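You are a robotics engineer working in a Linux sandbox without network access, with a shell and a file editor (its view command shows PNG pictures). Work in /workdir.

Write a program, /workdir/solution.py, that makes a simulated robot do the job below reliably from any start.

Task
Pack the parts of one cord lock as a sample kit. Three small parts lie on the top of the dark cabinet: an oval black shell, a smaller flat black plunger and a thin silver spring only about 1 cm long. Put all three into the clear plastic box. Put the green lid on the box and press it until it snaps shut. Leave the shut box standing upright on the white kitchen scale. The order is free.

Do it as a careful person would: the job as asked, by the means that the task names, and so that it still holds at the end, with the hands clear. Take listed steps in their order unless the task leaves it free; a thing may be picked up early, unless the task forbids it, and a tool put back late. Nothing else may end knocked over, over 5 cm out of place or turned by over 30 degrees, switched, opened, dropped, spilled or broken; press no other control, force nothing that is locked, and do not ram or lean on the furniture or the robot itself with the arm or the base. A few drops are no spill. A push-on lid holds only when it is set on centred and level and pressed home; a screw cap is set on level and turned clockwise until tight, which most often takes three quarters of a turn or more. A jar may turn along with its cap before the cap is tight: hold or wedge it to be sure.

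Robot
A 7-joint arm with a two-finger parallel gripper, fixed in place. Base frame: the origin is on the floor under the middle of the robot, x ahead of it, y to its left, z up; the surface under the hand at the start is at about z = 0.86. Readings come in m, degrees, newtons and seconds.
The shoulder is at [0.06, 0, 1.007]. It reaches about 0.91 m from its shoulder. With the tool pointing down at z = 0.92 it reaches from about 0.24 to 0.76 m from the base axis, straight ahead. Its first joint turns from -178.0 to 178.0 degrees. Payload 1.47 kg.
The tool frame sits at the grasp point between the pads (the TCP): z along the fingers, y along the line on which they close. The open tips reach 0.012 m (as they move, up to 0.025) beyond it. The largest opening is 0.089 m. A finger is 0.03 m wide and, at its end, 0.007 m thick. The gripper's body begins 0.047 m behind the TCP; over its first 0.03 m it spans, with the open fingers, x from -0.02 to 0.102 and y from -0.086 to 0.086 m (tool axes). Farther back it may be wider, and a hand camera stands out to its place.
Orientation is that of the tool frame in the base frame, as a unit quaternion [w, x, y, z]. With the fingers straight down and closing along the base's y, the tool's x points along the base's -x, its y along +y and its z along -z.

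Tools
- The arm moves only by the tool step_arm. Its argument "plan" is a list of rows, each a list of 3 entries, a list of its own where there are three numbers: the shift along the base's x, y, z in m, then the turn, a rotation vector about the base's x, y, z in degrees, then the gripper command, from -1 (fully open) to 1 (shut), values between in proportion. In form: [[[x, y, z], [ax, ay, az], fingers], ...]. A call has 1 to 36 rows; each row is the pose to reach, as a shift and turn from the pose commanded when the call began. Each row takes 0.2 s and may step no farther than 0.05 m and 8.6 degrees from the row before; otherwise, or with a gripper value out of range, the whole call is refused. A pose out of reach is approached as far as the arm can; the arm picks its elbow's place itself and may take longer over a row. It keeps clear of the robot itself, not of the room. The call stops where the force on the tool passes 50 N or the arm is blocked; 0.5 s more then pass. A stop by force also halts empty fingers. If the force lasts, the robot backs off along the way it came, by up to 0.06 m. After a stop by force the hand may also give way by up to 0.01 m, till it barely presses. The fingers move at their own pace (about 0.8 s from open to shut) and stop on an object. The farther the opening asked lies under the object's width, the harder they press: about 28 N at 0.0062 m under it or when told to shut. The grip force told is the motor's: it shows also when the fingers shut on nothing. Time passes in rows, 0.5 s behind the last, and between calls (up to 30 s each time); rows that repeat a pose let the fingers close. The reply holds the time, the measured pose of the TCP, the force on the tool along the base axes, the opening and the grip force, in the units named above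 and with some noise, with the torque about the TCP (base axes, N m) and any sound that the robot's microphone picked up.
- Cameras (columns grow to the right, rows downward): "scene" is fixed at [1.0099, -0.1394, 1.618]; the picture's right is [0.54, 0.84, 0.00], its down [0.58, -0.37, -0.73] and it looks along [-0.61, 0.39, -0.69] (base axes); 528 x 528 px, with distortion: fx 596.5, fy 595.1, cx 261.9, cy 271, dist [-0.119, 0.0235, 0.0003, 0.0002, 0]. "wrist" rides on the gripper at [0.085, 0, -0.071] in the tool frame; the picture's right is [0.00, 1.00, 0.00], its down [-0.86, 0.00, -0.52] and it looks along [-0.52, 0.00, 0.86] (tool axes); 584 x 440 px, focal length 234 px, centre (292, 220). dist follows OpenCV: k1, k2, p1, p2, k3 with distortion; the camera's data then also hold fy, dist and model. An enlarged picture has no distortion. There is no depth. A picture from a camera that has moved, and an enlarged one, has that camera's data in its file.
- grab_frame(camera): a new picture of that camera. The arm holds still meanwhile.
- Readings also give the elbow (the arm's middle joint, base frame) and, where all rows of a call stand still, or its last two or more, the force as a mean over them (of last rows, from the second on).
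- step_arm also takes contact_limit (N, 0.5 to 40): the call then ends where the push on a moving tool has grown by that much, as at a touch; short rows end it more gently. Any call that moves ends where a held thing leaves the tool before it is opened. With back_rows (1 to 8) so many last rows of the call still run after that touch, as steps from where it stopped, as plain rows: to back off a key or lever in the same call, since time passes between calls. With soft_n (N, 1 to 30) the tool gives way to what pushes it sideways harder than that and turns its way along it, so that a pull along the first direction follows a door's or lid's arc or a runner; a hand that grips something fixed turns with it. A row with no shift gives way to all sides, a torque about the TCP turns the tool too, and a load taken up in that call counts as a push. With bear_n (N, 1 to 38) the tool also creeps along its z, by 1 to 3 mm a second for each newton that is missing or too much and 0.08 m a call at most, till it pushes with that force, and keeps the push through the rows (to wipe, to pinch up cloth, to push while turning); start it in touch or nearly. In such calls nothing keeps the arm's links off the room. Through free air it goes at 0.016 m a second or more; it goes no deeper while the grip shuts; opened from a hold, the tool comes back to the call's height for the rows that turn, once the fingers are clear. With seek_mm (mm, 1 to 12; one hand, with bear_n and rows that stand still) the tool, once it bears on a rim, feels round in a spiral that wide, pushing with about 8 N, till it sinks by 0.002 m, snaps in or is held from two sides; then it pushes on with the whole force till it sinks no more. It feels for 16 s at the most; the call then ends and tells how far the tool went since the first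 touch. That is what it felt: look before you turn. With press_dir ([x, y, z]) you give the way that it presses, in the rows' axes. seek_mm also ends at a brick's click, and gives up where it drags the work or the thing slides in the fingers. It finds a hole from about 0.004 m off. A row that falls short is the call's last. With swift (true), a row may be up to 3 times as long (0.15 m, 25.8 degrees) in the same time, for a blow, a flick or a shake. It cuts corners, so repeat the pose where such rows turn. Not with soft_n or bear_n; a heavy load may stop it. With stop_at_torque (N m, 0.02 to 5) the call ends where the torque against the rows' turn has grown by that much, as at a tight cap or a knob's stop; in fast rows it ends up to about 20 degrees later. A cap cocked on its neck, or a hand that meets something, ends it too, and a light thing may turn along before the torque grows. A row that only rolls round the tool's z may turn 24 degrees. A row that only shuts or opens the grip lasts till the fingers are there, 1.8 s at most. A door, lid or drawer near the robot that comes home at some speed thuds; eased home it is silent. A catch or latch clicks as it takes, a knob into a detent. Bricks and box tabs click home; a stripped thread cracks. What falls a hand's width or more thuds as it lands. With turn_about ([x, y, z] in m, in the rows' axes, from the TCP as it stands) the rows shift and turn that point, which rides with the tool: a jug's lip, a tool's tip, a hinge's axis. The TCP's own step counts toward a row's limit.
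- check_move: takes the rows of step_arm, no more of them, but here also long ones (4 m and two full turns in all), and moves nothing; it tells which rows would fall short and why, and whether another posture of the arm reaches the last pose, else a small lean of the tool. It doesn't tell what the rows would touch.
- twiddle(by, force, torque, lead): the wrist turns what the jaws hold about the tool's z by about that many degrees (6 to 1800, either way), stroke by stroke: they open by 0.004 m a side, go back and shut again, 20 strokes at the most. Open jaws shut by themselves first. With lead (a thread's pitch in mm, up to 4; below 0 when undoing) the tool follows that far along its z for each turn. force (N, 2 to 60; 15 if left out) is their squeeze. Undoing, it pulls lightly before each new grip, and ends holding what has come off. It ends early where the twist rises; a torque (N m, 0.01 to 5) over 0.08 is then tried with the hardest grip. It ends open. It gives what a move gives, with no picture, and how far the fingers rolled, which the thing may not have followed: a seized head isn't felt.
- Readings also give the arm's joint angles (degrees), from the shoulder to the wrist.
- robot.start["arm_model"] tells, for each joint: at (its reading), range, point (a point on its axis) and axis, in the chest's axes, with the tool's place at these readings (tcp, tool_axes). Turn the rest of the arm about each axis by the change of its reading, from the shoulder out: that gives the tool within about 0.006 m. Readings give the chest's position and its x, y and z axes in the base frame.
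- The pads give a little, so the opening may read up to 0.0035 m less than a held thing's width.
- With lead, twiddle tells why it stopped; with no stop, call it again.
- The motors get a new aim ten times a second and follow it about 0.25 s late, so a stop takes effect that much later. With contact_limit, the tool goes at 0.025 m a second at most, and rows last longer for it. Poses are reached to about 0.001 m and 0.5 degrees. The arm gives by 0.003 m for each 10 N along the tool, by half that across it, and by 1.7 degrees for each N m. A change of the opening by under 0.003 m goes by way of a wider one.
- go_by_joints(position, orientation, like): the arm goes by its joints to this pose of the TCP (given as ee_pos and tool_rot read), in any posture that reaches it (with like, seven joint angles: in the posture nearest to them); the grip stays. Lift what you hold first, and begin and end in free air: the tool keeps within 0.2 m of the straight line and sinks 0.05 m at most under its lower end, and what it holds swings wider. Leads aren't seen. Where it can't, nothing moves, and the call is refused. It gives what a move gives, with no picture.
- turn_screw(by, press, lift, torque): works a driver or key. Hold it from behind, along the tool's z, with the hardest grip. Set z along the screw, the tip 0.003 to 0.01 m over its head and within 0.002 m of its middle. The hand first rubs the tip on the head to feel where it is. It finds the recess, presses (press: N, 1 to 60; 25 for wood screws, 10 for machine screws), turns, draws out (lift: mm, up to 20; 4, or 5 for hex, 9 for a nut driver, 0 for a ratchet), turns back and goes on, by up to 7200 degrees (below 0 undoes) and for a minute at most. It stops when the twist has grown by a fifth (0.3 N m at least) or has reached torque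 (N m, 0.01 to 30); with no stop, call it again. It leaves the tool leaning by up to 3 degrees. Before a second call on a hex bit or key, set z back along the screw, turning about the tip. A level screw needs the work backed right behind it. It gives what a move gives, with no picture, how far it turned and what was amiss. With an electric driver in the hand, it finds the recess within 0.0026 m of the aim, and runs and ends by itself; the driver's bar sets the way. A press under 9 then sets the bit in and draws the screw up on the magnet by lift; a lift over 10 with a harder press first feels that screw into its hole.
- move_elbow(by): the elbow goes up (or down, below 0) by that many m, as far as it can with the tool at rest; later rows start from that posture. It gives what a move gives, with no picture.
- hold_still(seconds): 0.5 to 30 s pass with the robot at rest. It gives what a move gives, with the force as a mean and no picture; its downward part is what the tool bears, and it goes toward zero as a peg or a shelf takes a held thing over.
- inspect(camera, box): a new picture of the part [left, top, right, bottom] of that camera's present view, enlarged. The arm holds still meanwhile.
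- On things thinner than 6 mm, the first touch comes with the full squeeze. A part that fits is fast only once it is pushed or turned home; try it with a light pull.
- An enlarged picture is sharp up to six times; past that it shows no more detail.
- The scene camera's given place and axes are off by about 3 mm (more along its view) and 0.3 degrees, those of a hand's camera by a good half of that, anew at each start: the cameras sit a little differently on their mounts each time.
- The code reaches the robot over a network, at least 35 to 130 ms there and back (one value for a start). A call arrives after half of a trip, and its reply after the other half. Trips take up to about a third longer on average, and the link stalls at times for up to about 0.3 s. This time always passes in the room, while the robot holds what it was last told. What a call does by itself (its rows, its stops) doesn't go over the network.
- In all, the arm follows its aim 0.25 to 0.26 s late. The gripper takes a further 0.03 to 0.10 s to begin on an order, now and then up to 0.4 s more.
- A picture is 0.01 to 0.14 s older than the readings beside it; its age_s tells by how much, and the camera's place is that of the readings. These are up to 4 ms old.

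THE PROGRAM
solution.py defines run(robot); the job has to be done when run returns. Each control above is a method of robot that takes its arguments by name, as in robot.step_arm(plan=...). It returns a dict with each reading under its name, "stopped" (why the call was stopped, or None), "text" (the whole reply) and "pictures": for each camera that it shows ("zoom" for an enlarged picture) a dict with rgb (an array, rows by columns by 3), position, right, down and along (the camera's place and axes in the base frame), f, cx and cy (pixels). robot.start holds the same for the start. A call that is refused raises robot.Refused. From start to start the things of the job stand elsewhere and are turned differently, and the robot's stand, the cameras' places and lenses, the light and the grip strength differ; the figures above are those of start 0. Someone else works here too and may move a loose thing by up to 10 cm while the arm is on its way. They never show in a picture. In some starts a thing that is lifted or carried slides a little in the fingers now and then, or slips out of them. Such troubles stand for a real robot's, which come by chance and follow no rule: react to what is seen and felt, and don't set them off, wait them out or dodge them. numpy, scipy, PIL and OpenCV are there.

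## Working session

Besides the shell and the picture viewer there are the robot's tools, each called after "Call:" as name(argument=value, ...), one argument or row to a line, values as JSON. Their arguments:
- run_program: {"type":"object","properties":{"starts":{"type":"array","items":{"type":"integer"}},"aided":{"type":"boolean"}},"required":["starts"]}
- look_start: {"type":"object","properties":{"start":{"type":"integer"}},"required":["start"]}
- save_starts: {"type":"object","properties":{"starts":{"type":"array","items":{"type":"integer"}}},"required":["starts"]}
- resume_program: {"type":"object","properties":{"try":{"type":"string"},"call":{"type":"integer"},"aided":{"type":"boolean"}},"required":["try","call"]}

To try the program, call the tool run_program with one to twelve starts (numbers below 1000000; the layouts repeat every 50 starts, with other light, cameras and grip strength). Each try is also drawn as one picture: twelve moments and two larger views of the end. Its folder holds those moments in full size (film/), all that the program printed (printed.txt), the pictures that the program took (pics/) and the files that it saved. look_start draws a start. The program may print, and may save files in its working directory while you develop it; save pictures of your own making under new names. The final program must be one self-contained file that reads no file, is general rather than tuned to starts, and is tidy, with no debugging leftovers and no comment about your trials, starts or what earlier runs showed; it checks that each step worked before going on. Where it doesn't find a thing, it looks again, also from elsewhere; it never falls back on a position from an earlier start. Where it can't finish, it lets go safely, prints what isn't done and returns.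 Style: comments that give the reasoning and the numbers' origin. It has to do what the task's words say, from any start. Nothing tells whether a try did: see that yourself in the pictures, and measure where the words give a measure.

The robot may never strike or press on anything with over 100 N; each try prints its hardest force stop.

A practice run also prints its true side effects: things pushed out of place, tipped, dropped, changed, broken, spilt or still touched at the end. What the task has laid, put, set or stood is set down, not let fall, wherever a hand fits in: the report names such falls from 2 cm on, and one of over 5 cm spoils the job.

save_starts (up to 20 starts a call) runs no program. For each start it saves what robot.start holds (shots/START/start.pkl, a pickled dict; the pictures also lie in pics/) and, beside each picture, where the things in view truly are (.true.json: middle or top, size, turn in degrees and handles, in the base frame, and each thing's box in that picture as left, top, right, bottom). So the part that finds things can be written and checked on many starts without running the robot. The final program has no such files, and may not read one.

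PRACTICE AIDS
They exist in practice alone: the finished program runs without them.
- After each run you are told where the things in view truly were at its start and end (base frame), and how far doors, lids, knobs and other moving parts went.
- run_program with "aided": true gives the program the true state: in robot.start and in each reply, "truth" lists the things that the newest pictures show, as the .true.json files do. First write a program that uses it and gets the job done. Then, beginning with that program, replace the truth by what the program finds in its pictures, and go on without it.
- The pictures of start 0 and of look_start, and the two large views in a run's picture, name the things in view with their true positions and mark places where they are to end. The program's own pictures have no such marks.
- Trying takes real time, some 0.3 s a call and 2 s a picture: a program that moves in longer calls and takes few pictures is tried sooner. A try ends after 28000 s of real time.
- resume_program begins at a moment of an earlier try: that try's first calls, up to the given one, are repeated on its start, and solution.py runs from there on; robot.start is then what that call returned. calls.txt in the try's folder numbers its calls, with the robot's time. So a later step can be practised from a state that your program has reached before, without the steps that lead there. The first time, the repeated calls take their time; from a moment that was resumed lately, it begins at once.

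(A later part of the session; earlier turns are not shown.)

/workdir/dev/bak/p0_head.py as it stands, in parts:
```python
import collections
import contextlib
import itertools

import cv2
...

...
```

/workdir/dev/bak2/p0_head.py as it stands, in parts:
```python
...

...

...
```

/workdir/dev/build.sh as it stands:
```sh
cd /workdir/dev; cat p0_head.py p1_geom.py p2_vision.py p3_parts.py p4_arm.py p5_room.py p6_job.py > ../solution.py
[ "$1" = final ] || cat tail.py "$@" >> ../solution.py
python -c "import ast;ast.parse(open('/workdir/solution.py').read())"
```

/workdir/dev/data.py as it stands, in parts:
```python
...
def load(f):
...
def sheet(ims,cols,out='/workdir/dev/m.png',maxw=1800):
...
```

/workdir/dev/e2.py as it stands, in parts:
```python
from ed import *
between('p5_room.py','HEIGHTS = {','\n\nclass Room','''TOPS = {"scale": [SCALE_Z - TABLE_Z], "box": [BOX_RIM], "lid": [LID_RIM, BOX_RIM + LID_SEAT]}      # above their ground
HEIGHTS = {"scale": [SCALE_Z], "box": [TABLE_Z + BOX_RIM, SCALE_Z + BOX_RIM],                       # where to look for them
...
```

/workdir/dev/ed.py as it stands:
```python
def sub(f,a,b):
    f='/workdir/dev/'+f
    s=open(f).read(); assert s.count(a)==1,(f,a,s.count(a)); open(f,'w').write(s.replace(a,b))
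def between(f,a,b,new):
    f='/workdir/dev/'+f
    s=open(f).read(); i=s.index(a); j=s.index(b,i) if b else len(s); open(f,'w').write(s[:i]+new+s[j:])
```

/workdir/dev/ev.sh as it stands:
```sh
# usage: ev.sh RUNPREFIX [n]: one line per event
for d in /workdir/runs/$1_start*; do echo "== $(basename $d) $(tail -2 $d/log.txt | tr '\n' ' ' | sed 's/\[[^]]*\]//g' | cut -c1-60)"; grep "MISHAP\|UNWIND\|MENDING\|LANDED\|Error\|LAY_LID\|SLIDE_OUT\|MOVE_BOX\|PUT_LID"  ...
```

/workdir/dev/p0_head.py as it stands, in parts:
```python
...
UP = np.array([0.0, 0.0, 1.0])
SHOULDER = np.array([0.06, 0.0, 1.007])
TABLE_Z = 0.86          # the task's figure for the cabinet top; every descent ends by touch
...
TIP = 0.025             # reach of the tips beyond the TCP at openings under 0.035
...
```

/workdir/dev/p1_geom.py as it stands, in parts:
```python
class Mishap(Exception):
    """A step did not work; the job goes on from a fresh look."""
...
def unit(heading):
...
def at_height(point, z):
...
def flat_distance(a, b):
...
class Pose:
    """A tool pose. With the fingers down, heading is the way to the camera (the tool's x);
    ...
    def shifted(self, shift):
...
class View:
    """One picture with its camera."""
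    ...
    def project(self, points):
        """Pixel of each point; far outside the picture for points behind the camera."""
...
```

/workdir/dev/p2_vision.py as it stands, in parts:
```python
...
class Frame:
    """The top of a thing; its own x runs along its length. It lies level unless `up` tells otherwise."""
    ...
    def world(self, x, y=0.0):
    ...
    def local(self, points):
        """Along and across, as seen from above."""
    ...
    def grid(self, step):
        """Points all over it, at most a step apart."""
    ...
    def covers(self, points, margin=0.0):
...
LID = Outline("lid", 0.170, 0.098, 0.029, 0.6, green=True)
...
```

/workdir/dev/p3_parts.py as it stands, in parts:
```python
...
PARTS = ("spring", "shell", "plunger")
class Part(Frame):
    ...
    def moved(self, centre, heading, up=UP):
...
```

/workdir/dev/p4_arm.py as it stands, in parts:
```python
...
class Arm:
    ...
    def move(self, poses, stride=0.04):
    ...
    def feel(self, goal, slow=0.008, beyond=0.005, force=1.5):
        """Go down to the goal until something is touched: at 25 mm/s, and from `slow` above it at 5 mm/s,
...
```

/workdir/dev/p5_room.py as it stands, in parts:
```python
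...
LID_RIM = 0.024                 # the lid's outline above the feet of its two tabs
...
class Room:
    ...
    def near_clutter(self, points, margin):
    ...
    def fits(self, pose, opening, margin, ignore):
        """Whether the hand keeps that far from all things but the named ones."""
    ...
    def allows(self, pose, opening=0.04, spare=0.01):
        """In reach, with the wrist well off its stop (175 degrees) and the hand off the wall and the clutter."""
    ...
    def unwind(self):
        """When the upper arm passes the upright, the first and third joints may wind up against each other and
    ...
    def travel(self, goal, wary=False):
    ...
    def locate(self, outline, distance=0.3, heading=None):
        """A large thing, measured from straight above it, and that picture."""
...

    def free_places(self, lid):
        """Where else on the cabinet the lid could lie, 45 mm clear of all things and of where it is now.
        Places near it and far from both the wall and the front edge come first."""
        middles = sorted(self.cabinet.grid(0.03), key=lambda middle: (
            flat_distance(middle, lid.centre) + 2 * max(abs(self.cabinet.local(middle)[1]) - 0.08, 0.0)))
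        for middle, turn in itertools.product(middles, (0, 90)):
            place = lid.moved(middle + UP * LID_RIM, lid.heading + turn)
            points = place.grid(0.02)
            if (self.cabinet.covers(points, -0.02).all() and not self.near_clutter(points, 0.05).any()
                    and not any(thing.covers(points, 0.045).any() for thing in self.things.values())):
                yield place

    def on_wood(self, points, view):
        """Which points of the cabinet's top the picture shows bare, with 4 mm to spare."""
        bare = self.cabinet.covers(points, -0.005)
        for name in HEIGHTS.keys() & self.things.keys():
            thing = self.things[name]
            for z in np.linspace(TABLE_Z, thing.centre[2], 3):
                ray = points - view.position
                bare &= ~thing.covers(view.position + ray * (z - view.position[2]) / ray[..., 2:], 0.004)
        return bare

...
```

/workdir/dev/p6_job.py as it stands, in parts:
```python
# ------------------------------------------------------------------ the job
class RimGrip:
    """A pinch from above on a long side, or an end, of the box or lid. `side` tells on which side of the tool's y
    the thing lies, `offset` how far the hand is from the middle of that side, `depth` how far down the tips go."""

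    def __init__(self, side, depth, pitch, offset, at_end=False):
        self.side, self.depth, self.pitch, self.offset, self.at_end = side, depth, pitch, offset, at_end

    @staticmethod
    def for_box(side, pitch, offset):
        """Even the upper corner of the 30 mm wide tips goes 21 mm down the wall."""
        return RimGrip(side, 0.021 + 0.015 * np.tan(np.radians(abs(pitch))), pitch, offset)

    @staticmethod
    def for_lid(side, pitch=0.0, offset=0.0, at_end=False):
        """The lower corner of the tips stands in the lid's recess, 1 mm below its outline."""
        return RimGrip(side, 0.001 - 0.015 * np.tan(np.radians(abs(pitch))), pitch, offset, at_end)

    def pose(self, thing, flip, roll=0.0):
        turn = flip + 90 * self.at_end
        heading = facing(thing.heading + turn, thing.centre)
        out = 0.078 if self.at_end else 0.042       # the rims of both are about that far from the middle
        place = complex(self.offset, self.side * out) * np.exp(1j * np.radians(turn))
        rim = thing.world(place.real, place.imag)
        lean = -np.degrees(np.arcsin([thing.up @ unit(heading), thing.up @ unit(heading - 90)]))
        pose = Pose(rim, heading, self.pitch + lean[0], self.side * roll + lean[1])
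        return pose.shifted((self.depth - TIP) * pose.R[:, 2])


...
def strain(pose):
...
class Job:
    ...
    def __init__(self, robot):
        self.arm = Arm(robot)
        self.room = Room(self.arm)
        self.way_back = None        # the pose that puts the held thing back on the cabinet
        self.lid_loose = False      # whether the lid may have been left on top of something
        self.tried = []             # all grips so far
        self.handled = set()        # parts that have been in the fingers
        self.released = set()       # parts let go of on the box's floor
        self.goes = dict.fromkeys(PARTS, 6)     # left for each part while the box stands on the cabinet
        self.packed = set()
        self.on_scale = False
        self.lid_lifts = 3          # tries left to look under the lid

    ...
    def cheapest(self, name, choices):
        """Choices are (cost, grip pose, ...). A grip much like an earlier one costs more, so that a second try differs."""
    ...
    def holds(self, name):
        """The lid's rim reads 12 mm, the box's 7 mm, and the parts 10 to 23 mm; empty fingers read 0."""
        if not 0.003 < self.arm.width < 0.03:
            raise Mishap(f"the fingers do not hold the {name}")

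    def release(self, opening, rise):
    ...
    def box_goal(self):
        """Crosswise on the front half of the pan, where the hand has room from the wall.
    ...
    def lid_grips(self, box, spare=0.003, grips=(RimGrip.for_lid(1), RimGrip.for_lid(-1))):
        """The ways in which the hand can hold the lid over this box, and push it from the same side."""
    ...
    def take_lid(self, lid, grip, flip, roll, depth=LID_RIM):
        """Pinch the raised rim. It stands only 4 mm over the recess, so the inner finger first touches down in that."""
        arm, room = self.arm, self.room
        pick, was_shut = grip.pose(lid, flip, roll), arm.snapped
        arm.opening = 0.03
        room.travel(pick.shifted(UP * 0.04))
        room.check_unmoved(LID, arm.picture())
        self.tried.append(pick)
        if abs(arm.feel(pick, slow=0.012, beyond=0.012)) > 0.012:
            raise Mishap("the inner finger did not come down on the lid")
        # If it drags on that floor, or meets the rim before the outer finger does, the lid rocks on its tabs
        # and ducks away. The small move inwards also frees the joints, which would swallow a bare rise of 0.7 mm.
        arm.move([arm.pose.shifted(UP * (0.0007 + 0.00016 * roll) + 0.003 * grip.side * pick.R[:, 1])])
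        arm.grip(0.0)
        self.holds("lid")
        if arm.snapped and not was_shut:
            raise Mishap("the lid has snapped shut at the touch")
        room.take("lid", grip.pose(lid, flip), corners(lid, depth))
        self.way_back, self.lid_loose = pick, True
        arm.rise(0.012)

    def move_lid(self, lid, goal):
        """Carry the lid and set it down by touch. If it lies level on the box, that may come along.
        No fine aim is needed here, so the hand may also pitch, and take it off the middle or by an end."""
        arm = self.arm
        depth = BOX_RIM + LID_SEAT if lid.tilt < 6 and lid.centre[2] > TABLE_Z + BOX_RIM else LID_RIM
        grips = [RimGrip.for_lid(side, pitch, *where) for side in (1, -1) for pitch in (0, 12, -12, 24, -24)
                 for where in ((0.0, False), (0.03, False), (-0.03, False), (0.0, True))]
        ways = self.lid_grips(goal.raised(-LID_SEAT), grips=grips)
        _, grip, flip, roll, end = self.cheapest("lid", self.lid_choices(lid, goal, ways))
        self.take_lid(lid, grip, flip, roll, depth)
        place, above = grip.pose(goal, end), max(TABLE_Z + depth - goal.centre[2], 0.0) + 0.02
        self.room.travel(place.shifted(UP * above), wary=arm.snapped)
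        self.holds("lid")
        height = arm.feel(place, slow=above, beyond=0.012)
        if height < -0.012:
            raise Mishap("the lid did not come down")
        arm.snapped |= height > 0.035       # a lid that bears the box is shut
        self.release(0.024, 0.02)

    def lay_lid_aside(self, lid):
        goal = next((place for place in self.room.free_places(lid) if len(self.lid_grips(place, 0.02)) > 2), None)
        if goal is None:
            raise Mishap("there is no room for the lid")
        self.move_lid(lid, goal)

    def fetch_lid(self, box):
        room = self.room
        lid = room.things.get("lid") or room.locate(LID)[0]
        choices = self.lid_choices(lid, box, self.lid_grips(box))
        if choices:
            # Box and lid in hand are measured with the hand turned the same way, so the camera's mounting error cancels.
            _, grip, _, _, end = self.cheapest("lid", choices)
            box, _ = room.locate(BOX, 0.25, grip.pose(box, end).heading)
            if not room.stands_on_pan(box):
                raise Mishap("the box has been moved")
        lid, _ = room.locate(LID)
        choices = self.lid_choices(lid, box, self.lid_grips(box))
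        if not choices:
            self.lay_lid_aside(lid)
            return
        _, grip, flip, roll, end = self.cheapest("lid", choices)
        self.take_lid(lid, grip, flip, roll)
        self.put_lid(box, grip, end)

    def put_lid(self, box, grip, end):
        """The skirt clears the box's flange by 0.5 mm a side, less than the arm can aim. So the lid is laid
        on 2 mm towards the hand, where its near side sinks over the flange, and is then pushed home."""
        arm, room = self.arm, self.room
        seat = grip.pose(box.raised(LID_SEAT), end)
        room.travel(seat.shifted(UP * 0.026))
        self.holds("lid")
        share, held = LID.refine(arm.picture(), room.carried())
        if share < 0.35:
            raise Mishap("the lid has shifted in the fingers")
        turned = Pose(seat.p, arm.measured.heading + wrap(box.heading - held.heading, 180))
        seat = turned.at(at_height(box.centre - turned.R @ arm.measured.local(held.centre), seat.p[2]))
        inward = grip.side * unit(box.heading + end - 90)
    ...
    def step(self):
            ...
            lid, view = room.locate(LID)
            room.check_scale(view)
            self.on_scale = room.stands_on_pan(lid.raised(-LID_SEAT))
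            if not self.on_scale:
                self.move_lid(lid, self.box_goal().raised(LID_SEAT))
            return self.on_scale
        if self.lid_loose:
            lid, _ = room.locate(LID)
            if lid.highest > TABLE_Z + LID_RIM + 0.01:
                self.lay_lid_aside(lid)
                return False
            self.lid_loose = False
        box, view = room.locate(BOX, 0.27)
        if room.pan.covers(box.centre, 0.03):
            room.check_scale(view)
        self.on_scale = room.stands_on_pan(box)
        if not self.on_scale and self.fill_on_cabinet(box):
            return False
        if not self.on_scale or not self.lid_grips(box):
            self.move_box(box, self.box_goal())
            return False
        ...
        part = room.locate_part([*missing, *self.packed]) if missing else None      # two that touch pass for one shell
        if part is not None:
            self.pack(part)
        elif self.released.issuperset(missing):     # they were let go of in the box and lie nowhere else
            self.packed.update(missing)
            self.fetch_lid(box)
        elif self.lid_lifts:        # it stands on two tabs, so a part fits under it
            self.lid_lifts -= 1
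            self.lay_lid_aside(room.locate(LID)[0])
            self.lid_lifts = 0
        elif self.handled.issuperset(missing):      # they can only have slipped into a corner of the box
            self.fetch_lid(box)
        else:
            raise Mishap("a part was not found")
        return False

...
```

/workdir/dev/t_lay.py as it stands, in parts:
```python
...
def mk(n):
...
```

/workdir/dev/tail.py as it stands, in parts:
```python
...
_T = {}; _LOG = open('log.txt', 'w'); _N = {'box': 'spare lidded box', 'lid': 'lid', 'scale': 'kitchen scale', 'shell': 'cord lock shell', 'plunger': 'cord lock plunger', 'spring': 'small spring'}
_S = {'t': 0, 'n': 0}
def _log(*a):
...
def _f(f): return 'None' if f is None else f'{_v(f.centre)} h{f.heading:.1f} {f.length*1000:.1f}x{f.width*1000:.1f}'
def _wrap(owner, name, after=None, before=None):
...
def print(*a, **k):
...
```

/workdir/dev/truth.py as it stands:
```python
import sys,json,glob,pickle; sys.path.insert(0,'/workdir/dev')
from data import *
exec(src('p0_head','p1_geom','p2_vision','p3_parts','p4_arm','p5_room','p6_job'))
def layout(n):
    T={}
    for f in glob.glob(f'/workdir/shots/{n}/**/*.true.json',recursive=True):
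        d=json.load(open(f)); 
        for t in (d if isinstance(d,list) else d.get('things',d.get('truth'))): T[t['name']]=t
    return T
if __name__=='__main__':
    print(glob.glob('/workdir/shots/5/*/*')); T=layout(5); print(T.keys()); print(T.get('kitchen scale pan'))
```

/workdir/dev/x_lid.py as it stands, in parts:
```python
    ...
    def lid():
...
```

```bash
cd /workdir/dev && cat t_lay.py | head -50; cat > e4.py <<'EOF'
from ed import *
between('p6_job.py','class RimGrip:','    @staticmethod\n    def for_box','''class RimGrip:
    """A pinch from above on a long side, or an end, of the box or lid. `side` tells on which side of the tool's y
    the thing lies, `depth` how far down the tips go, `offset` how far the hand is from the middle of that side,
    and `out` how far from the thing's middle."""
    SIDE, END, TAB = 0.042, 0.078, 0.084

    def __init__(self, side, depth, pitch, offset, out=SIDE):
        self.side, self.depth, self.pitch, self.offset, self.out = side, depth, pitch, offset, out
        self.at_end = out > self.SIDE

''')
sub('p6_job.py','''    def for_lid(side, pitch=0.0, offset=0.0, at_end=False):''','''    def for_lid(side, pitch=0.0, offset=0.0, out=SIDE):''')
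sub('p6_job.py','''np.radians(abs(pitch))), pitch, offset, at_end)''','''np.radians(abs(pitch))), pitch, offset, out)''')
sub('p6_job.py','''        out = 0.078 if self.at_end else 0.042       # the rims of both are about that far from the middle
        place = complex(self.offset, self.side * out) *''','''        place = complex(self.offset, self.side * self.out) *''')
sub('p6_job.py','''for where in ((0.0, False), (0.03, False), (-0.03, False), (0.0, True))]''','''for where in ((0.0,), (0.03,), (-0.03,), (0.0, RimGrip.END))]''')
sub('p6_job.py','''        """The lid's rim reads 12 mm, the box's 7 mm, and the parts 10 to 23 mm; empty fingers read 0."""
        if not 0.003 < self.arm.width < 0.03:''','''        """The lid's rim reads 12 mm, its skirt 3 mm, the box's rim 7 mm, the parts 10 to 23 mm, and empty fingers 0."""
        if not 0.0015 < self.arm.width < 0.03:''')
sub('p6_job.py','''        self.tried = [] ''','''        self.lid_upturned = False
        self.tried = [] ''')
sub('p6_job.py','''        """Pinch the raised rim. It stands only 4 mm over the recess, so the inner finger first touches down in that."""''',
'''        """Pinch the raised rim. It stands only 4 mm over the recess, so the inner finger first touches down in that.
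        In a lid that has fallen upside down the floor lies 17 mm lower, and the fingers get the thin skirt."""''')
sub('p6_job.py','''        if abs(arm.feel(pick, slow=0.012, beyond=0.012)) > 0.012:''','''        if not -0.021 < arm.feel(pick, slow=0.012, beyond=0.021) < 0.012:''')
sub('p6_job.py','''        self.way_back, self.lid_loose = pick, True
''','''        self.way_back, self.lid_loose, self.lid_upturned = pick, True, arm.width < 0.007
''')
sub('p6_job.py','''        height = arm.feel(place, slow=above, beyond=0.012)
        if height < -0.012:''','''        height = arm.feel(place, slow=above, beyond=0.022)
        if height < -0.022:''')
between('p6_job.py','    def lay_lid_aside','    def fetch_lid','''    def lay_lid_aside(self, lid):
        goal = next((place for place in self.room.free_places(lid)
                     if len(self.lid_grips(place, 0.02)) > 2 and (not self.lid_upturned or self.swings(place, 0.025))), None)
        if goal is None:
            raise Mishap("there is no room for the lid")
        self.move_lid(lid, goal)

    def swings(self, lid, spare=0.008):
        """Ways to take an upturned lid by a tab and swing it onto its long edge. The hand leans to the side, where
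        the forearm's roll does the work, as far each way as keeps its body and camera 12 mm over the cabinet."""
        room, choices = self.room, []
        for side, flip in itertools.product((1, -1), (0, 180)):
            grip = RimGrip.for_lid(side, 60, 0.026, RimGrip.TAB)
            pick = grip.pose(lid, flip)
            ahead, skew = unit(pick.heading), abs(strain(pick) - 90)
            end = Pose(at_height(pick.world([0, 0, TIP]), TABLE_Z + 0.04) - 0.015 * ahead, pick.heading, -50)
            end = end.shifted(-TIP * end.R[:, 2])
            if skew < 50 - 400 * spare and all(room.allows(pose, spare=spare) and room.fits(pose, 0.03, spare, ["lid"])
                                               for pose in (pick.shifted(-UP * 0.017), end, end.shifted(0.08 * ahead))):
                choices.append((skew, pick, grip, flip, end))
        return choices

    def turn_lid_over(self, lid):
        """On its edge the lid tips beyond 102 degrees. From 110 it sinks onto its tabs as the hand draws back."""
        arm = self.arm
        _, grip, flip, end = self.cheapest("lid", self.swings(lid))
        self.take_lid(lid, grip, flip, 0)
        if not self.lid_upturned:
            raise Mishap("the lid is not upside down after all")
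        self.room.travel(end.shifted(UP * 0.02))
        self.holds("lid")
        arm.feel(end, slow=0.02, beyond=0.006)
        self.lid_upturned = False       # the next grip tells
        self.release(0.02, 0.002)
        arm.move([arm.pose.shifted(0.08 * unit(end.heading))], 0.005)

''')
sub('p6_job.py','''        self.take_lid(lid, grip, flip, roll)
        self.put_lid''','''        self.take_lid(lid, grip, flip, roll)
        if self.lid_upturned:
            raise Mishap("the lid lies upside down")
        self.put_lid''')
sub('p6_job.py','''            if lid.highest > TABLE_Z + LID_RIM + 0.01:
                self.lay_lid_aside(lid)
                return False
            self.lid_loose = False
''','''            if lid.highest > TABLE_Z + LID_RIM + 0.01 or (self.lid_upturned and not self.swings(lid)):
                self.lay_lid_aside(lid)
            elif self.lid_upturned:
                self.turn_lid_over(lid)
            else:
                self.lid_loose = False
            return False
''')
EOF
python e4.py && cat > x_flip.py <<'EOF'

# ---- dev: film the turn-over
_wrap(Job, 'turn_lid_over', before=lambda j, l: (_log('TURN_OVER', _f(l)), _S.update(film=j)))
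def _snap(r, a, *k, **kw):
    if _S.get('film'):
        a.robot.inspect(camera='scene', box=_box(a)); t = _T.get('lid'); _log('  lid', t['centre'], t['yaw'], t['tilt'], a.joints.round())
def _box(a):
    u, v = View(a.robot.start['pictures']['scene']).project(a.pose.p); u, v = np.clip([u, v], 90, 438)
    return [int(u - 90), int(v - 90), int(u + 90), int(v + 90)]
for _n in ('feel', 'move', 'grip'): _wrap(Arm, _n, _snap)
_wrap(Job, 'turn_lid_over', lambda *a: _S.update(film=None))
_wrap(Job, 'let_go', before=lambda *a: _S.update(film=None))
EOF
bash build.sh x_flip.py; cat x_lid.py | head -20
```

```text
from truth import *
import re
class FakeArm: pass
def mk(n):
    T=layout(n)
    logs=[f for f in sorted(glob.glob('/workdir/runs/*_start*/log.txt')) if int(f.split('_start')[1].split('/')[0])%50==n]
    cab=None
    for f in logs[::-1]:
        m=re.findall(r'cabinet \(([-\d.]+),([-\d.]+),[-\d.]+\) h([-\d.]+) 920',open(f).read())
        if m: cab=list(map(float,m[-1])); break
    if cab is None: return None
    job=Job.__new__(Job); job.tried=[]; room=job.room=Room(None)
    room.cabinet=Frame([cab[0],cab[1],0.86],cab[2],.92,.52)
    p=T.get('kitchen scale pan')
    if not p or 'spare lidded box' not in T or 'lid' not in T: return None
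    h=p['yaw']
    h=min((h+90*k for k in range(4)),key=lambda a:-unit(a)@room.cabinet.across)
    room.pan=Frame(p['top'],h-90,.146,.14)
    room.things['scale']=Frame(np.array(p['top'])-0.018*unit(h),h,.22,.17)
    b=T['spare lidded box']; room.things['box']=Frame(at_height(b['centre'],.92),b['yaw'],.162,.09)
    b=T['lid']; room.things['lid']=Frame(at_height(b['centre'],.884),b['yaw'],.17,.098)
    for k,nm in (('shell','cord lock shell'),('plunger','cord lock plunger'),('spring','small spring')):
        if nm in T: t=T[nm]; room.things[k]=Frame(t['centre'],t['yaw'],*t['size'][:2])
    return job
if __name__=='__main__':
    ims=[]
    for n in range(40):
        job=mk(n)
        if job is None: print(n,'-'); continue
        r=job.room; box=r.things['box']; pts=box.grid(0.03)
        try: [job.slot(box,k) for k in PARTS]; ok=True
        except Mishap: ok=False
        print(n,'edge %.3f scale %.3f lid %.3f'%(-r.cabinet.beyond(pts).max(),r.things['scale'].beyond(pts).min(),r.things['lid'].beyond(pts).min()),'slot',ok,'parts',*['%.2f'%box.beyond(r.things[k].centre) for k in PARTS if k in r.things],'| to pan',*['%.2f'%flat_distance(r.pan.centre,r.things[k].centre) for k in PARTS if k in r.things])
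        im=np.zeros((160,240,3),np.uint8)+40
        def px(p): x,y=r.cabinet.local(p); return np.stack([120+x*240,70-y*240],-1).astype(np.int32)
        for nm,c in (('cab',(90,50,30)),('scale',(255,255,255)),('box',(100,180,255)),('lid',(0,200,0))):
            t=r.cabinet if nm=='cab' else r.things[nm]
            cv2.fillPoly(im,[px(t.world(np.array([1,1,-1,-1])*t.length/2,np.array([1,-1,-1,1])*t.width/2))],c)
        for k in PARTS:
            if k in r.things: cv2.circle(im,tuple(map(int,px(r.things[k].centre))),2,(255,255,0),-1)
        s=px(SHOULDER); cv2.circle(im,tuple(map(int,s)),int(.7*240),(255,0,0),1)
        cv2.putText(im,str(n),(2,152),0,.5,(255,255,255)); ims.append(im)
    sheet(ims,7)

def _variants(robot):
    robot = _Robot(robot); job = Job(robot); arm, room = job.arm, job.room
    def lid():
        arm.picture(); t = _T['lid']
        return Frame(at_height(t['centre'], TABLE_Z + LID_RIM), t['yaw'], LID.length, LID.width)
    def state(tag):
        tag == 'lifted' and arm.picture(); t = _T['lid']; _log('   RES', tag, 'w', arm.width, t['centre'], t['tilt'], t['foot_top_z'], 'z', round(arm.measured.p[2], 4))
    arm.opening = 0.03
    arm.rise(0.02)
    h0 = arm.pose.heading
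    for rise, bias in VARIANTS:
        asks=[0.0]
        L = lid(); flip = 180 * round((h0 - L.heading) / 180)
        side = np.sign((L.centre - arm.pose.p) @ arm.pose.R[:, 1])
        pick = RimGrip(side, 0.001).pose(L, flip)
        arm.move([pick.shifted(UP * 0.012)], 0.01)
        arm.feel(pick, slow=0.012, beyond=0.012)
        arm.move([arm.pose.shifted(UP * rise + side * bias * pick.R[:, 1])], 0.01)
        _log('VARIANT', rise, bias, L.centre.round(3))
```

```bash
cd /workdir/dev && cat > x_res.py <<'EOF'

# ---- dev: begin in the middle of a try
_run3 = run
def run(robot):
    if 'scene' not in robot.start.get('pictures', {}):
        a = robot.grab_frame(camera='scene'); b = robot.grab_frame(camera='wrist')
        b['pictures'].update(a['pictures']); robot.start = b; _S['n'] += 2
    _run3(robot)
EOF
bash build.sh x_flip.py x_res.py; cat > t_swing.py <<'EOF'
from t_lay import *
import random
random.seed(1); n_ok=n_move=n_no=0
for n in range(40):
    job=mk(n)
    if job is None: continue
    r=job.room
    for k in PARTS: r.things.pop(k,None)
    r.things['box']=job.box_goal(); job.lid_upturned=True; job.move_lid=lambda lid,goal: None; res=''
    for k in range(6):
        while True:
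            c=r.pan.world(random.uniform(-.3,.3),random.uniform(-.3,.03)); lid=Frame(at_height(c,.884),random.uniform(0,180),.17,.098)
            p=lid.grid(.02)
            if r.cabinet.covers(p).all() and not r.things['scale'].covers(p).any() and flat_distance(c,SHOULDER)<.75: break
        r.things['lid']=lid
        if job.swings(lid): res+='o'; continue
        try: job.lay_lid_aside(lid); res+='m'
        except Mishap: res+='X'
    print(n,res,end='; ',flush=True)
EOF
time python t_swing.py
```

```text
0 XXoXXX; 3 moomoX; 5 mmmoXm; 7 oooomm; 8 ooXoXX; 9 XoXXXX; 10 XXXXXX; 12 mmmmmm; 15 XXXXmX; 16 oXoXoX; 17 oXXoXo; 19 oommoo; 23 oXomom; 24 oomXXm; 26 ommXmX; 27 XXXXXm; 28 oXmXXX; 29 ooXXmo; 31 oooXXo; 38 XXXmoX; 39 moXmXo; 
real	0m32.197s
user	0m32.176s
sys	0m0.064s
```

Call:
resume_program(
  try="063_start6",
  call=97,
  aided=true,
)

```text
start 6: the program crashed; ended at 220 s after 2 calls; force stops 0; side effects: none; picture: runs/064_start6/film.png
truly, at the start (base frame, m): cord lock shell middle [0.367, 0.399, 0.863], turned -102.0 degrees; spare lidded box middle [0.541, 0.496, 0.89], turned 115.0 degrees; cord lock plunger middle [0.255, 0.394, 0.862], turned -83.0 degrees; kitchen scale pan top [0.277, 0.558, 0.878], turned 0.0 degrees; kitchen scale middle [0.277, 0.54, 0.869], turned 0.0 degrees; kitchen scale tare button middle [0.332, 0.454, 0.879], slid to -0.0 (shut 0.0, open 0.002)
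truly, at the end (base frame, m): cord lock shell middle [0.307, 0.539, 0.885], turned 90.0 degrees; spare lidded box middle [0.277, 0.541, 0.908], turned 0.0 degrees; cord lock plunger middle [0.257, 0.538, 0.884], turned 90.0 degrees; kitchen scale pan top [0.277, 0.558, 0.878], turned 0.0 degrees; lid middle [0.481, 0.388, 0.868], turned 12.0 degrees; kitchen scale tare button middle [0.332, 0.454, 0.879], slid to -0.0 (shut 0.0, open 0.002); kitchen scale middle [0.277, 0.54, 0.869], turned 0.0 degrees
truly, parts that move: kitchen scale tare button slides from 0 (shut) to 2 (open) mm: -0 at the start, -0 to -0 on the way, -0 at the end; left cabinet drawer slides from 0 (shut) to 320 (open) mm: 0 at the start, 0 to 0 on the way, 0 at the end
Traceback (most recent call last):
  File "solution.py", line 1573, in run
    _run3(robot)
    ~~~~~^^^^^^^
  File "solution.py", line 1550, in run
    try: _run(_Robot(robot))
         ~~~~^^^^^^^^^^^^^^^
  File "solution.py", line 1455, in run
    job, mishaps = Job(robot), collections.Counter()
                   ~~~^^^^^^^
  File "solution.py", line 979, in __init__
    self.arm = Arm(robot)
               ~~~^^^^^^^
  File "solution.py", line 460, in __init__
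    self.read(robot.start)
    ~~~~~~~~~^^^^^^^^^^^^^
  File "solution.py", line 1491, in w
    r = fn(*a, **k)
  File "solution.py", line 464, in read
    pose = Pose.from_reading(reply)
  File "solution.py", line 60, in from_reading
    w, x, y, z = reply["tool_rot"]
                 ~~~~~^^^^^^^^^^^^
KeyError: 'tool_rot'
```

```bash
cd /workdir/dev && sed -i "s/b\['pictures'\].update(a\['pictures'\]); robot.start = b; _S\['n'\] += 2/c = robot.hold_still(seconds=0.5); c['pictures'] = {**a['pictures'], **b['pictures']}; robot.start = c; _S['n'] += 3/" x_res.py && bash build.sh x_flip.py x_res.py
```

```text
(no output)
```

Call:
resume_program(
  try="063_start6",
  call=97,
  aided=true,
)

```text
start 6: the program ran to its end; ended at 421 s after 102 calls; force stops 0; side effects: none; picture: runs/065_start6/film.png
truly, at the start (base frame, m): cord lock shell middle [0.367, 0.399, 0.863], turned -102.0 degrees; spare lidded box middle [0.541, 0.496, 0.89], turned 115.0 degrees; cord lock plunger middle [0.255, 0.394, 0.862], turned -83.0 degrees; kitchen scale pan top [0.277, 0.558, 0.878], turned 0.0 degrees; kitchen scale middle [0.277, 0.54, 0.869], turned 0.0 degrees; kitchen scale tare button middle [0.332, 0.454, 0.879], slid to -0.0 (shut 0.0, open 0.002)
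truly, at the end (base frame, m): cord lock shell middle [0.308, 0.538, 0.885], turned 90.0 degrees; spare lidded box middle [0.278, 0.54, 0.908], turned 0.0 degrees; kitchen scale pan top [0.277, 0.558, 0.878], turned 0.0 degrees; lid middle [0.278, 0.54, 0.937], turned 0.0 degrees; kitchen scale tare button middle [0.332, 0.454, 0.879], slid to -0.0 (shut 0.0, open 0.002); kitchen scale middle [0.277, 0.54, 0.869], turned 0.0 degrees
truly, parts that move: kitchen scale tare button slides from 0 (shut) to 2 (open) mm: -0 at the start, -0 to -0 on the way, -0 at the end
Done: the three parts are in the shut box, which stands on the scale.
```

```bash
cd /workdir/dev && grep "MISHAP\|TURN\|LID\|  lid \|feel\|grip\|STOP\|HEARD\|UNW\|MEND" ../runs/065_start6/log.txt | cut -c1-140 | head -50; cat > flipfilm.py <<'EOF'
import sys,re; sys.path.insert(0,'/workdir/dev')
from data import *
ims=[]
for r in sys.argv[1:]:
    fs=[f for f in sorted(glob.glob(f'/workdir/runs/{r}/pics/*_zoom.png'),key=lambda f:int(os.path.basename(f).split('_')[0])) if load(f)['position'][2]>1.5]
    ims+=[cv2.resize(load(f)['rgb'],(350,350))*1.2 for f in fs]
sheet(ims[-20:],5)
EOF
python flipfilm.py 065_start6
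```

```text
[ 19 244.9] FETCH_LID 
[ 26 263.1]   feel -16.6 xy err 1.3 at (0.4907,0.3512,0.8914) h11.5 p0.1 r0.0 w 0.0302
[ 28 265.9]   grip 0.0000 -> 0.0027
[ 29 267.2] MISHAP the lid lies upside down
[ 32 278.6]   feel -16.5 xy err 0.3 at (0.4903,0.3503,0.8915) h11.5 p0.1 r0.0 w 0.0027
[ 33 280.0]   grip 0.0127 -> 0.0128
[ 36 285.7] LAY_LID_ASIDE 
[ 36 285.7] MOVE_LID 
[ 39 297.5]   feel -16.7 xy err 0.3 at (0.4712,0.4416,0.8913) h10.9 p-0.0 r0.1 w 0.03
[ 41 300.2]   grip 0.0000 -> 0.0029
[ 44 314.6]   feel -15.3 xy err 0.8 at (0.2560,0.2862,0.8927) h101.0 p0.1 r0.2 w 0.0029
[ 45 316.0]   grip 0.0240 -> 0.0238
[ 48 320.3] TURN_OVER (0.3022,0.2976,0.8840) h100.9 170.0x98.0
[ 50 324.5]   lid [0.303, 0.295, 0.869] 101.0 180 [ 20. -25.  59. 150. -65.  38. 122.]
[ 52 332.6]   feel -17.0 xy err 0.8 at (0.2687,0.3772,0.8920) h10.1 p60.3 r-0.6 w 0.0299
[ 53 332.6]   lid [0.302, 0.295, 0.868] 101.0 180 [  4. -14.  76. 149. -79.  43. 138.]
[ 55 333.8]   lid [0.303, 0.295, 0.868] 101.0 180 [  5. -15.  75. 149. -79.  42. 138.]
[ 56 335.5]   grip 0.0000 -> 0.0037
[ 57 335.5]   lid [0.301, 0.295, 0.868] 100.0 180 [  6. -15.  75. 149. -78.  42. 137.]
[ 59 336.9]   lid [0.301, 0.296, 0.88] 100.0 179 [ 10. -18.  70. 150. -75.  40. 134.]
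[ 61 341.7]   lid [0.283, 0.295, 0.929] 101.0 70 [ 32.  32.  15.  86.  20. 104.  35.]
[ 62 347.0]   feel -0.3 xy err 0.8 at (0.2953,0.3821,0.9158) h10.7 p-49.9 r0.5 w 0.0037
[ 63 347.0]   lid [0.283, 0.295, 0.909] 101.0 70 [ 32.  33.  15.  88.  20. 102.  34.]
[ 64 348.6]   grip 0.0200 -> 0.0199
[ 65 348.6]   lid [0.286, 0.296, 0.906] 107.0 59 [ 32.  33.  15.  88.  20. 102.  34.]
[ 67 349.8]   lid [0.285, 0.297, 0.906] 108.0 59 [ 32.  33.  15.  88.  20. 102.  34.]
[ 69 354.1]   lid [0.314, 0.304, 0.878] 103.0 0 [ 32.  50.  14.  60.  16. 114.  36.]
[ 77 365.0] FETCH_LID 
[ 84 379.8]   feel -0.1 xy err 0.9 at (0.2720,0.2990,0.9079) h102.3 p0.1 r0.1 w 0.0299
[ 86 382.5]   grip 0.0000 -> 0.0121
[ 87 383.9] PUT_LID 
[ 91 396.9]   feel 9.4 xy err 0.9 at (0.2807,0.5851,0.9779) h-0.1 p0.2 r-0.0 w 0.0121
[ 92 398.3]   grip 0.0220 -> 0.022
[ 93 399.7] PUSH_LID 
[ 97 409.1] PRESS_LID 
[ 99 416.3]   HEARD snap
[ 99 416.3]   feel -3.0 xy err 1.5 at (0.2789,0.5436,0.9665) h7.7 p0.1 r0.1 w 0.0001Traceback (most recent call last):
  File "/workdir/dev/flipfilm.py", line 7, in <module>
    sheet(ims[-20:],5)
    ~~~~~^^^^^^^^^^^^^
  File "/workdir/dev/data.py", line 8, in sheet
    H=max(i.shape[0] for i in ims);W=max(i.shape[1] for i in ims);o=[]
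ValueError: max() iterable argument is empty
```

View /workdir/dev/m.png

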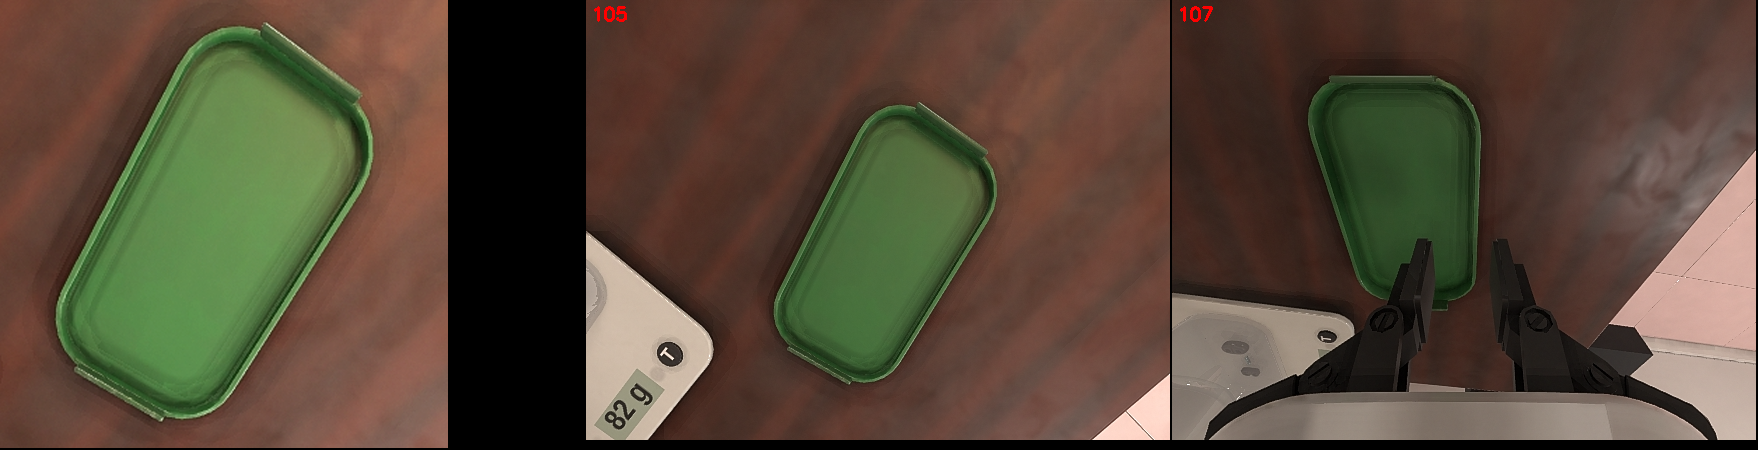

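```bash
cd /workdir/dev && sed -i "s/if load(f)\['position'\]\[2\]>1.5\]/if load(f)['rgb'].shape[0]==load(f)['rgb'].shape[1]]/" flipfilm.py && python flipfilm.py 065_start6
```

```text
(no output)
```

View /workdir/dev/m.png

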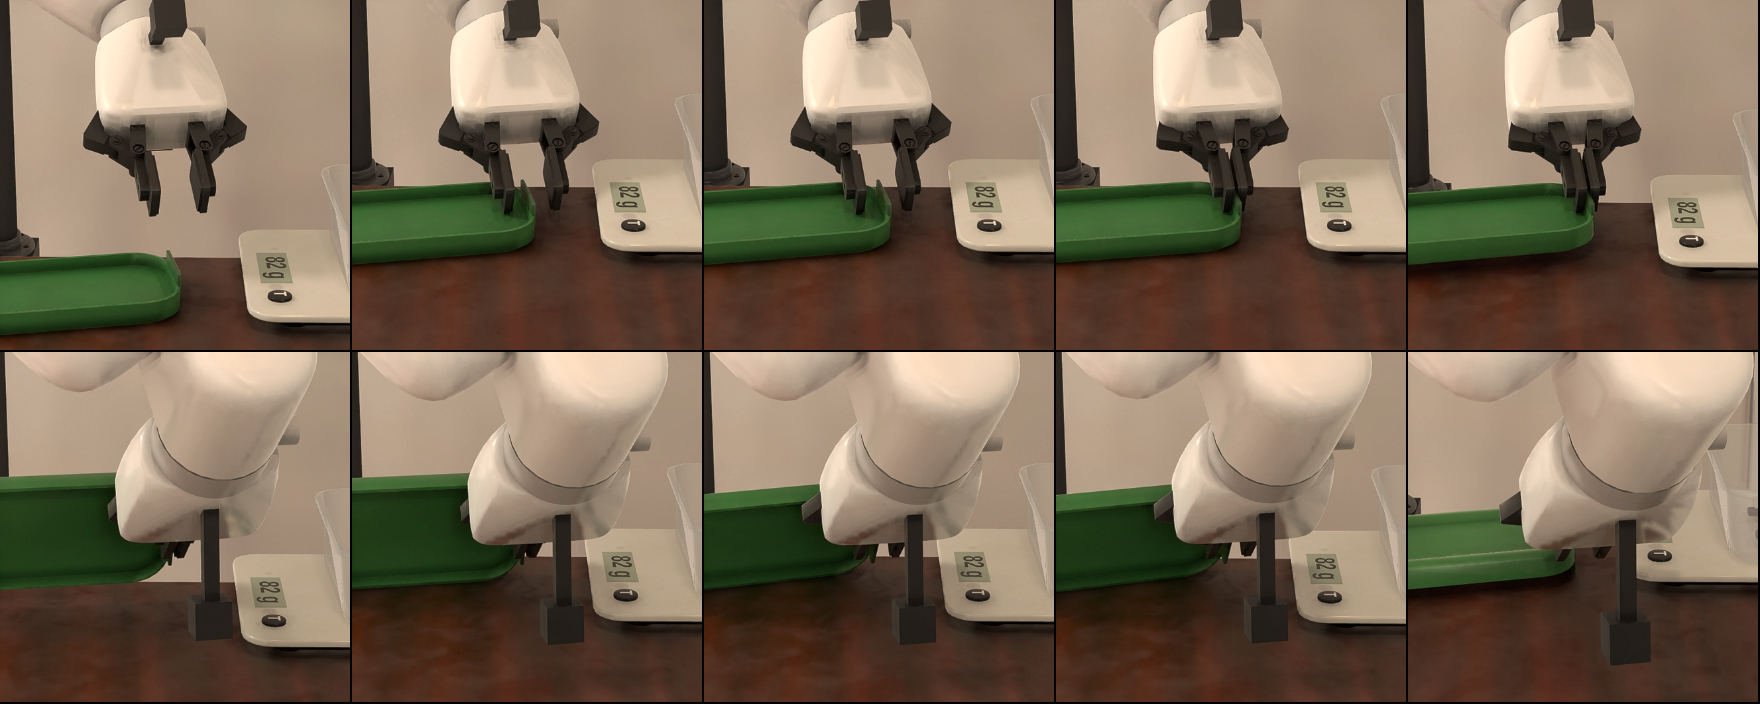

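```bash
cd /workdir/dev && cat > e5.py <<'EOF'
from ed import *
between('p5_room.py','    def free_places','    def on_wood','''    def free_places(self, lid, ignore):
        """Where on the cabinet the lid could lie, 45 mm clear of all things but the named ones.
        Places near it and far from both the wall and the front edge come first."""
        others = [thing for name, thing in self.things.items() if name not in ignore]
        middles = sorted(self.cabinet.grid(0.03), key=lambda middle: (
            flat_distance(middle, lid.centre) + 2 * max(abs(self.cabinet.local(middle)[1]) - 0.08, 0.0)))
        for middle, turn in itertools.product(middles, (0, 30, -30, 60, -60, 90)):
            place = lid.moved(middle + UP * LID_RIM, lid.heading + turn)
            points = place.grid(0.02)
            if (self.cabinet.covers(points, -0.02).all() and not self.near_clutter(points, 0.05).any()
                    and not any(thing.covers(points, 0.045).any() for thing in others)):
                yield place

''')
sub('p6_job.py','''    def lay_lid_aside(self, lid):
        goal = next((place for place in self.room.free_places(lid)
''','''    def lay_lid_aside(self, lid, ignore=("lid",)):
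        """Lay it flat where it is easy to take, or to turn over. Its present place will do as long as it is ignored."""
        goal = next((place for place in self.room.free_places(lid, ignore)
''')
sub('p6_job.py','''            self.lay_lid_aside(room.locate(LID)[0])''','''            self.lay_lid_aside(room.locate(LID)[0], ignore=())''')
EOF
python e5.py; sed -i 's/job.move_lid=lambda lid,goal: None/D=[]; job.move_lid=lambda lid,goal: D.append(flat_distance(lid.centre,goal.centre))/; s/print(n,res,end=/print(n,res,round(max(D+[0]),2),end=/' t_swing.py; time python t_swing.py
```

```text
0 mmommm 0.23; 3 moomom 0.31; 5 mmmomm 0.24; 7 oooomm 0.18; 8 oomomm 0.29; 9 mommXm 0.26; 10 mmmmXm 0.26; 12 mmmmmm 0.22; 15 XmmmmX 0.31; 16 omomom 0.26; 17 ommomo 0.23; 19 oommoo 0.14; 23 omomom 0.18; 24 oommmm 0.24; 26 ommmmm 0.32; 27 mmXmXm 0.29; 28 ommXmm 0.32; 29 oommmo 0.27; 31 ooommo 0.17; 38 XmmmoX 0.34; 39 mommmo 0.06; 
real	0m53.119s
user	0m53.213s
sys	0m0.048s
```

```bash
cd /workdir/dev && cat > e6.py <<'EOF'
from ed import *
sub('p5_room.py','(0, 30, -30, 60, -60, 90)','sorted(range(-75, 91, 15), key=abs)')
sub('p6_job.py','self.swings(place, 0.025)','self.swings(place, 0.018)')
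sub('p6_job.py','def swings(self, lid, spare=0.008)','def swings(self, lid, spare=0.006)')
EOF
python e6.py; time python t_swing.py
```

```text
0 mmommm 0.22; 3 moomom 0.25; 5 mmmomm 0.24; 7 oooomm 0.18; 8 oomomm 0.27; 9 mommmm 0.2; 10 mmmmmm 0.27; 12 mmmmmm 0.14; 15 mmmmmm 0.29; 16 omomom 0.25; 17 omoomo 0.18; 19 oommoo 0.11; 23 omomom 0.18; 24 oommmm 0.21; 26 ommmmm 0.3; 27 mmmmmm 0.25; 28 ommmmm 0.29; 29 oommmo 0.23; 31 ooommo 0.16; 38 mmmmom 0.29; 39 mommmo 0.09; 
real	1m12.522s
user	1m12.613s
sys	0m0.060s
```

```bash
cd /workdir/dev && cat > x_upturn.py <<'EOF'

# ---- dev: turn the lid upside down on purpose, lay it somewhere, then let the job go on
import random
Job.contents = lambda j, b: set(PARTS)
Job.fill_on_cabinet = lambda j, b: False
_U = dict(stage=0)
_wrap(Job, 'take_lid', lambda r, j, *a: _U['stage'] == 0 and setattr(j, 'lid_upturned', True))
_fetch = Job.fetch_lid
def _sab(j, box):
    room = j.room
    if _U['stage'] == 0:
        lid = room.locate(LID)[0]; j.lid_upturned = True
        try:
            if not j.swings(lid): j.lay_lid_aside(lid)
            else: j.turn_lid_over(lid); _U['stage'] = 1
        finally: j.lid_upturned = j.lid_loose = False
    elif _U['stage'] == 1:
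        lid = room.locate(LID)[0]
        if _T['lid']['tilt'] < 150: _U['stage'] = 0; _log('MISHAP sabotage failed'); return
        while True:
            g = lid.moved(at_height(room.pan.world(random.uniform(-.3, .3), random.uniform(-.3, .03)), .884), random.uniform(0, 180)); p = g.grid(.02)
            if room.cabinet.covers(p, -.01).all() and not room.things['scale'].covers(p, .015).any() and not room.near_clutter(p, .05).any() and len(j.lid_grips(g, .01)) > 0: break
        _U['stage'] = 2
        try: j.move_lid(lid, g)
        finally: j.lid_upturned = False; _log('LANDED sabotaged')
    else: _fetch(j, box)
Job.fetch_lid = _sab
EOF
sed -i 's/\\|PUT_LID"/\\|PUT_LID\\|TURN_OVER"/; s/s\/LAY_LID_ASIDE\/ASIDE\/;/s\/LAY_LID_ASIDE\/ASIDE\/; s\/TURN_OVER.*\/TURN\/;/' ev.sh; bash build.sh x_flip.py x_upturn.py
```

```text
(no output)
```

Call:
run_program(
  starts=[15],
  aided=true,
)

```text
start 15: the program ran to its end; ended at 430 s after 207 calls; force stops 0; side effects: none; picture: runs/066_start15/film.png
truly, at the start (base frame, m): cord lock shell middle [0.513, 0.243, 0.863], turned 162.0 degrees; spare lidded box middle [0.602, 0.602, 0.89], turned 177.0 degrees; cord lock plunger middle [0.428, 0.346, 0.862], turned -32.0 degrees; kitchen scale pan top [0.398, 0.608, 0.878], turned 0.0 degrees; kitchen scale tare button middle [0.453, 0.504, 0.879], slid to -0.0 (shut 0.0, open 0.002); kitchen scale middle [0.398, 0.59, 0.869], turned 0.0 degrees; lid middle [0.708, 0.3, 0.878], turned 90.0 degrees
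truly, at the end (base frame, m): cord lock shell middle [0.513, 0.243, 0.863], turned 162.0 degrees; spare lidded box middle [0.397, 0.593, 0.908], turned -177.0 degrees; cord lock plunger middle [0.425, 0.348, 0.862], turned -33.0 degrees; lid middle [0.397, 0.593, 0.937], turned 3.0 degrees; kitchen scale tare button middle [0.453, 0.504, 0.879], slid to -0.0 (shut 0.0, open 0.002); kitchen scale middle [0.398, 0.59, 0.869], turned 0.0 degrees
truly, parts that move: kitchen scale tare button slides from 0 (shut) to 2 (open) mm: -0 at the start, -0 to -0 on the way, -0 at the end; middle cabinet drawer slides from 0 (shut) to 320 (open) mm: 0 at the start, 0 to 0 on the way, 0 at the end; right cabinet drawer slides from 0 (shut) to 320 (open) mm: 0 at the start, 0 to 0 on the way, 0 at the end
Done: the three parts are in the shut box, which stands on the scale.
```

```bash
cd /workdir/dev && bash ev.sh 066; grep "  lid \[" ../runs/066_start15/log.txt | cut -c1-100 | awk 'NR%10==2||NR%10==7||NR%10==0'
```

```text
== 066_start15  PRINT Done: the three parts are in the shut box, which stan
11 MOVE_BOX ; 25 ASIDE ; 32 ! row 12: slip; 54 TURN; 85 ! inner; 85 LANDED sabotaged; 99 ! the lid lies upside down; 105 ASIDE ; 109 ! inner; 126 TURN; 129 MENDING [175. -79. -89. 78. -23. 103. -95.]; 130 UNWIND [175. -75. -93. 78. -19. 102. -97.]; 147 ! row 7: slip; 152 TURN; 191 PUT_LID ; (+2 repeats)
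[ 60 132.4]   lid [0.353, 0.341, 0.878] 91.0 0 [  40.   58.   -5.   52.   40.  121. -141.]
[ 70 147.4]   lid [0.377, 0.348, 0.909] 91.0 110 [ 77.   6.  -6. 130. -69.  50. -59.]
[ 76 154.5]   lid [0.381, 0.329, 0.87] 65.0 178 [ 82.   3.   1. 133. -64.  58. -55.]
[133 288.0]   lid [0.317, 0.343, 0.868] 95.0 180 [101.  -0. -62.  73.  -0. 107.   0.]
[146 310.1]   lid [0.316, 0.343, 0.88] 95.0 179 [  38.   50.    6.   65.   31.  114. -142.]
[160 338.5]   lid [0.317, 0.344, 0.868] 95.0 180 [  44.   52.   -4.   64.   36.  116. -146.]
[164 341.5]   lid [0.318, 0.344, 0.88] 96.0 179 [  44.   51.   -4.   63.   36.  117. -145.]
[174 359.3]   lid [0.307, 0.35, 0.878] 90.0 0 [ 78.  -1.  11. 136. -63.  58. -55.]
```

```bash
cd /workdir/dev && grep -B4 "MISHAP the inner" ../runs/066_start15/log.txt | cut -c1-170; sed -n '/^\[11[0-9]/,/^\[134/p' ../runs/066_start15/log.txt | grep -v "match\|refine" | cut -c1-170
```

```text
[ 81 164.1] MOVE_LID 
[ 83 167.5]   CHECK lid
[ 83 167.5]   refine lid 0.62 (0.3815,0.3307,0.8862) h65.5 170.0x98.0  err along 1.8 across 2.6 yaw 0.5 tilt 178 z [0.86, 0.881]
[ 85 176.6]   feel -inf xy err 0.6 at (0.3458,0.3469,0.8953) h65.3 p0.1 r-8.2 w 0.0301
[ 85 176.6] MISHAP the inner finger did not come down on the lid
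--
[105 221.1] MOVE_LID 
[107 224.9]   CHECK lid
[107 224.9]   refine lid 0.61 (0.3769,0.3336,0.8885) h65.5 170.0x98.0  err along 2.2 across 3.3 yaw 0.5 tilt 178 z [0.86, 0.881]
[109 234.0]   feel -inf xy err 0.5 at (0.3431,0.3491,0.8967) h65.3 p-0.3 r-13.1 w 0.0298
[109 234.0] MISHAP the inner finger did not come down on the lid
[110 235.4]   grip 0.0398 -> 0.04
[113 240.9] LAY_LID_ASIDE 
[113 240.9] MOVE_LID 
[115 244.7]   CHECK lid
[116 251.6]   feel -10.9 xy err 0.3 at (0.4198,0.3133,0.8908) h65.1 p0.2 r-10.4 w 0.0296
[118 254.6]   grip 0.0000 -> 0.0033
[122 268.1]   feel -16.0 xy err 0.3 at (0.3640,0.3477,0.8920) h94.9 p-0.2 r0.1 w 0.0033
[123 269.5]   grip 0.0240 -> 0.0238
[126 273.6] TURN_OVER (0.3157,0.3456,0.8840) h95.3 170.0x98.0
[129 280.0]   lid [0.317, 0.343, 0.868] 95.0 180 [175. -79. -89.  78. -23. 103. -95.]
[129 280.0] MENDING [175. -79. -89.  78. -23. 103. -95.]
[130 281.0]   JOINTS [175.3, -75.3, -92.9, 77.9, -18.9, 101.6, -97.4]
[130 281.0]   mended [175. -75. -93.  78. -19. 102. -97.]
[130 281.0] UNWIND [175. -75. -93.  78. -19. 102. -97.]
[133 288.0]   lid [0.317, 0.343, 0.868] 95.0 180 [101.  -0. -62.  73.  -0. 107.   0.]
[134 290.1]   unwound [ 38.  15.   1.  58.  -0. 107.   0.]
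```

```bash
cd /workdir/dev && cat > e7.py <<'EOF'
from ed import *
sub('p6_job.py','if not -0.021 < arm.feel(pick, slow=0.012, beyond=0.021) < 0.012:','if not -0.03 < arm.feel(pick, slow=0.012, beyond=0.03) < 0.012:')
sub('p6_job.py','arm.width < 0.007','arm.width < 0.0055')
sub('p6_job.py','''        self.take_lid(lid, grip, flip, 0)
''','''        self.room.unwind()      # from that posture no joint nears its stop in the swing
        self.take_lid(lid, grip, flip, 0)
''')
sub('p6_job.py','''beyond=0.022)
        if height < -0.022:''','''beyond=0.03)
        if height < -0.03:''')
EOF
python e7.py; sed -i '/^Job.contents\|^Job.fill_on/d' x_upturn.py; bash build.sh x_flip.py x_upturn.py
```

```text
(no output)
```

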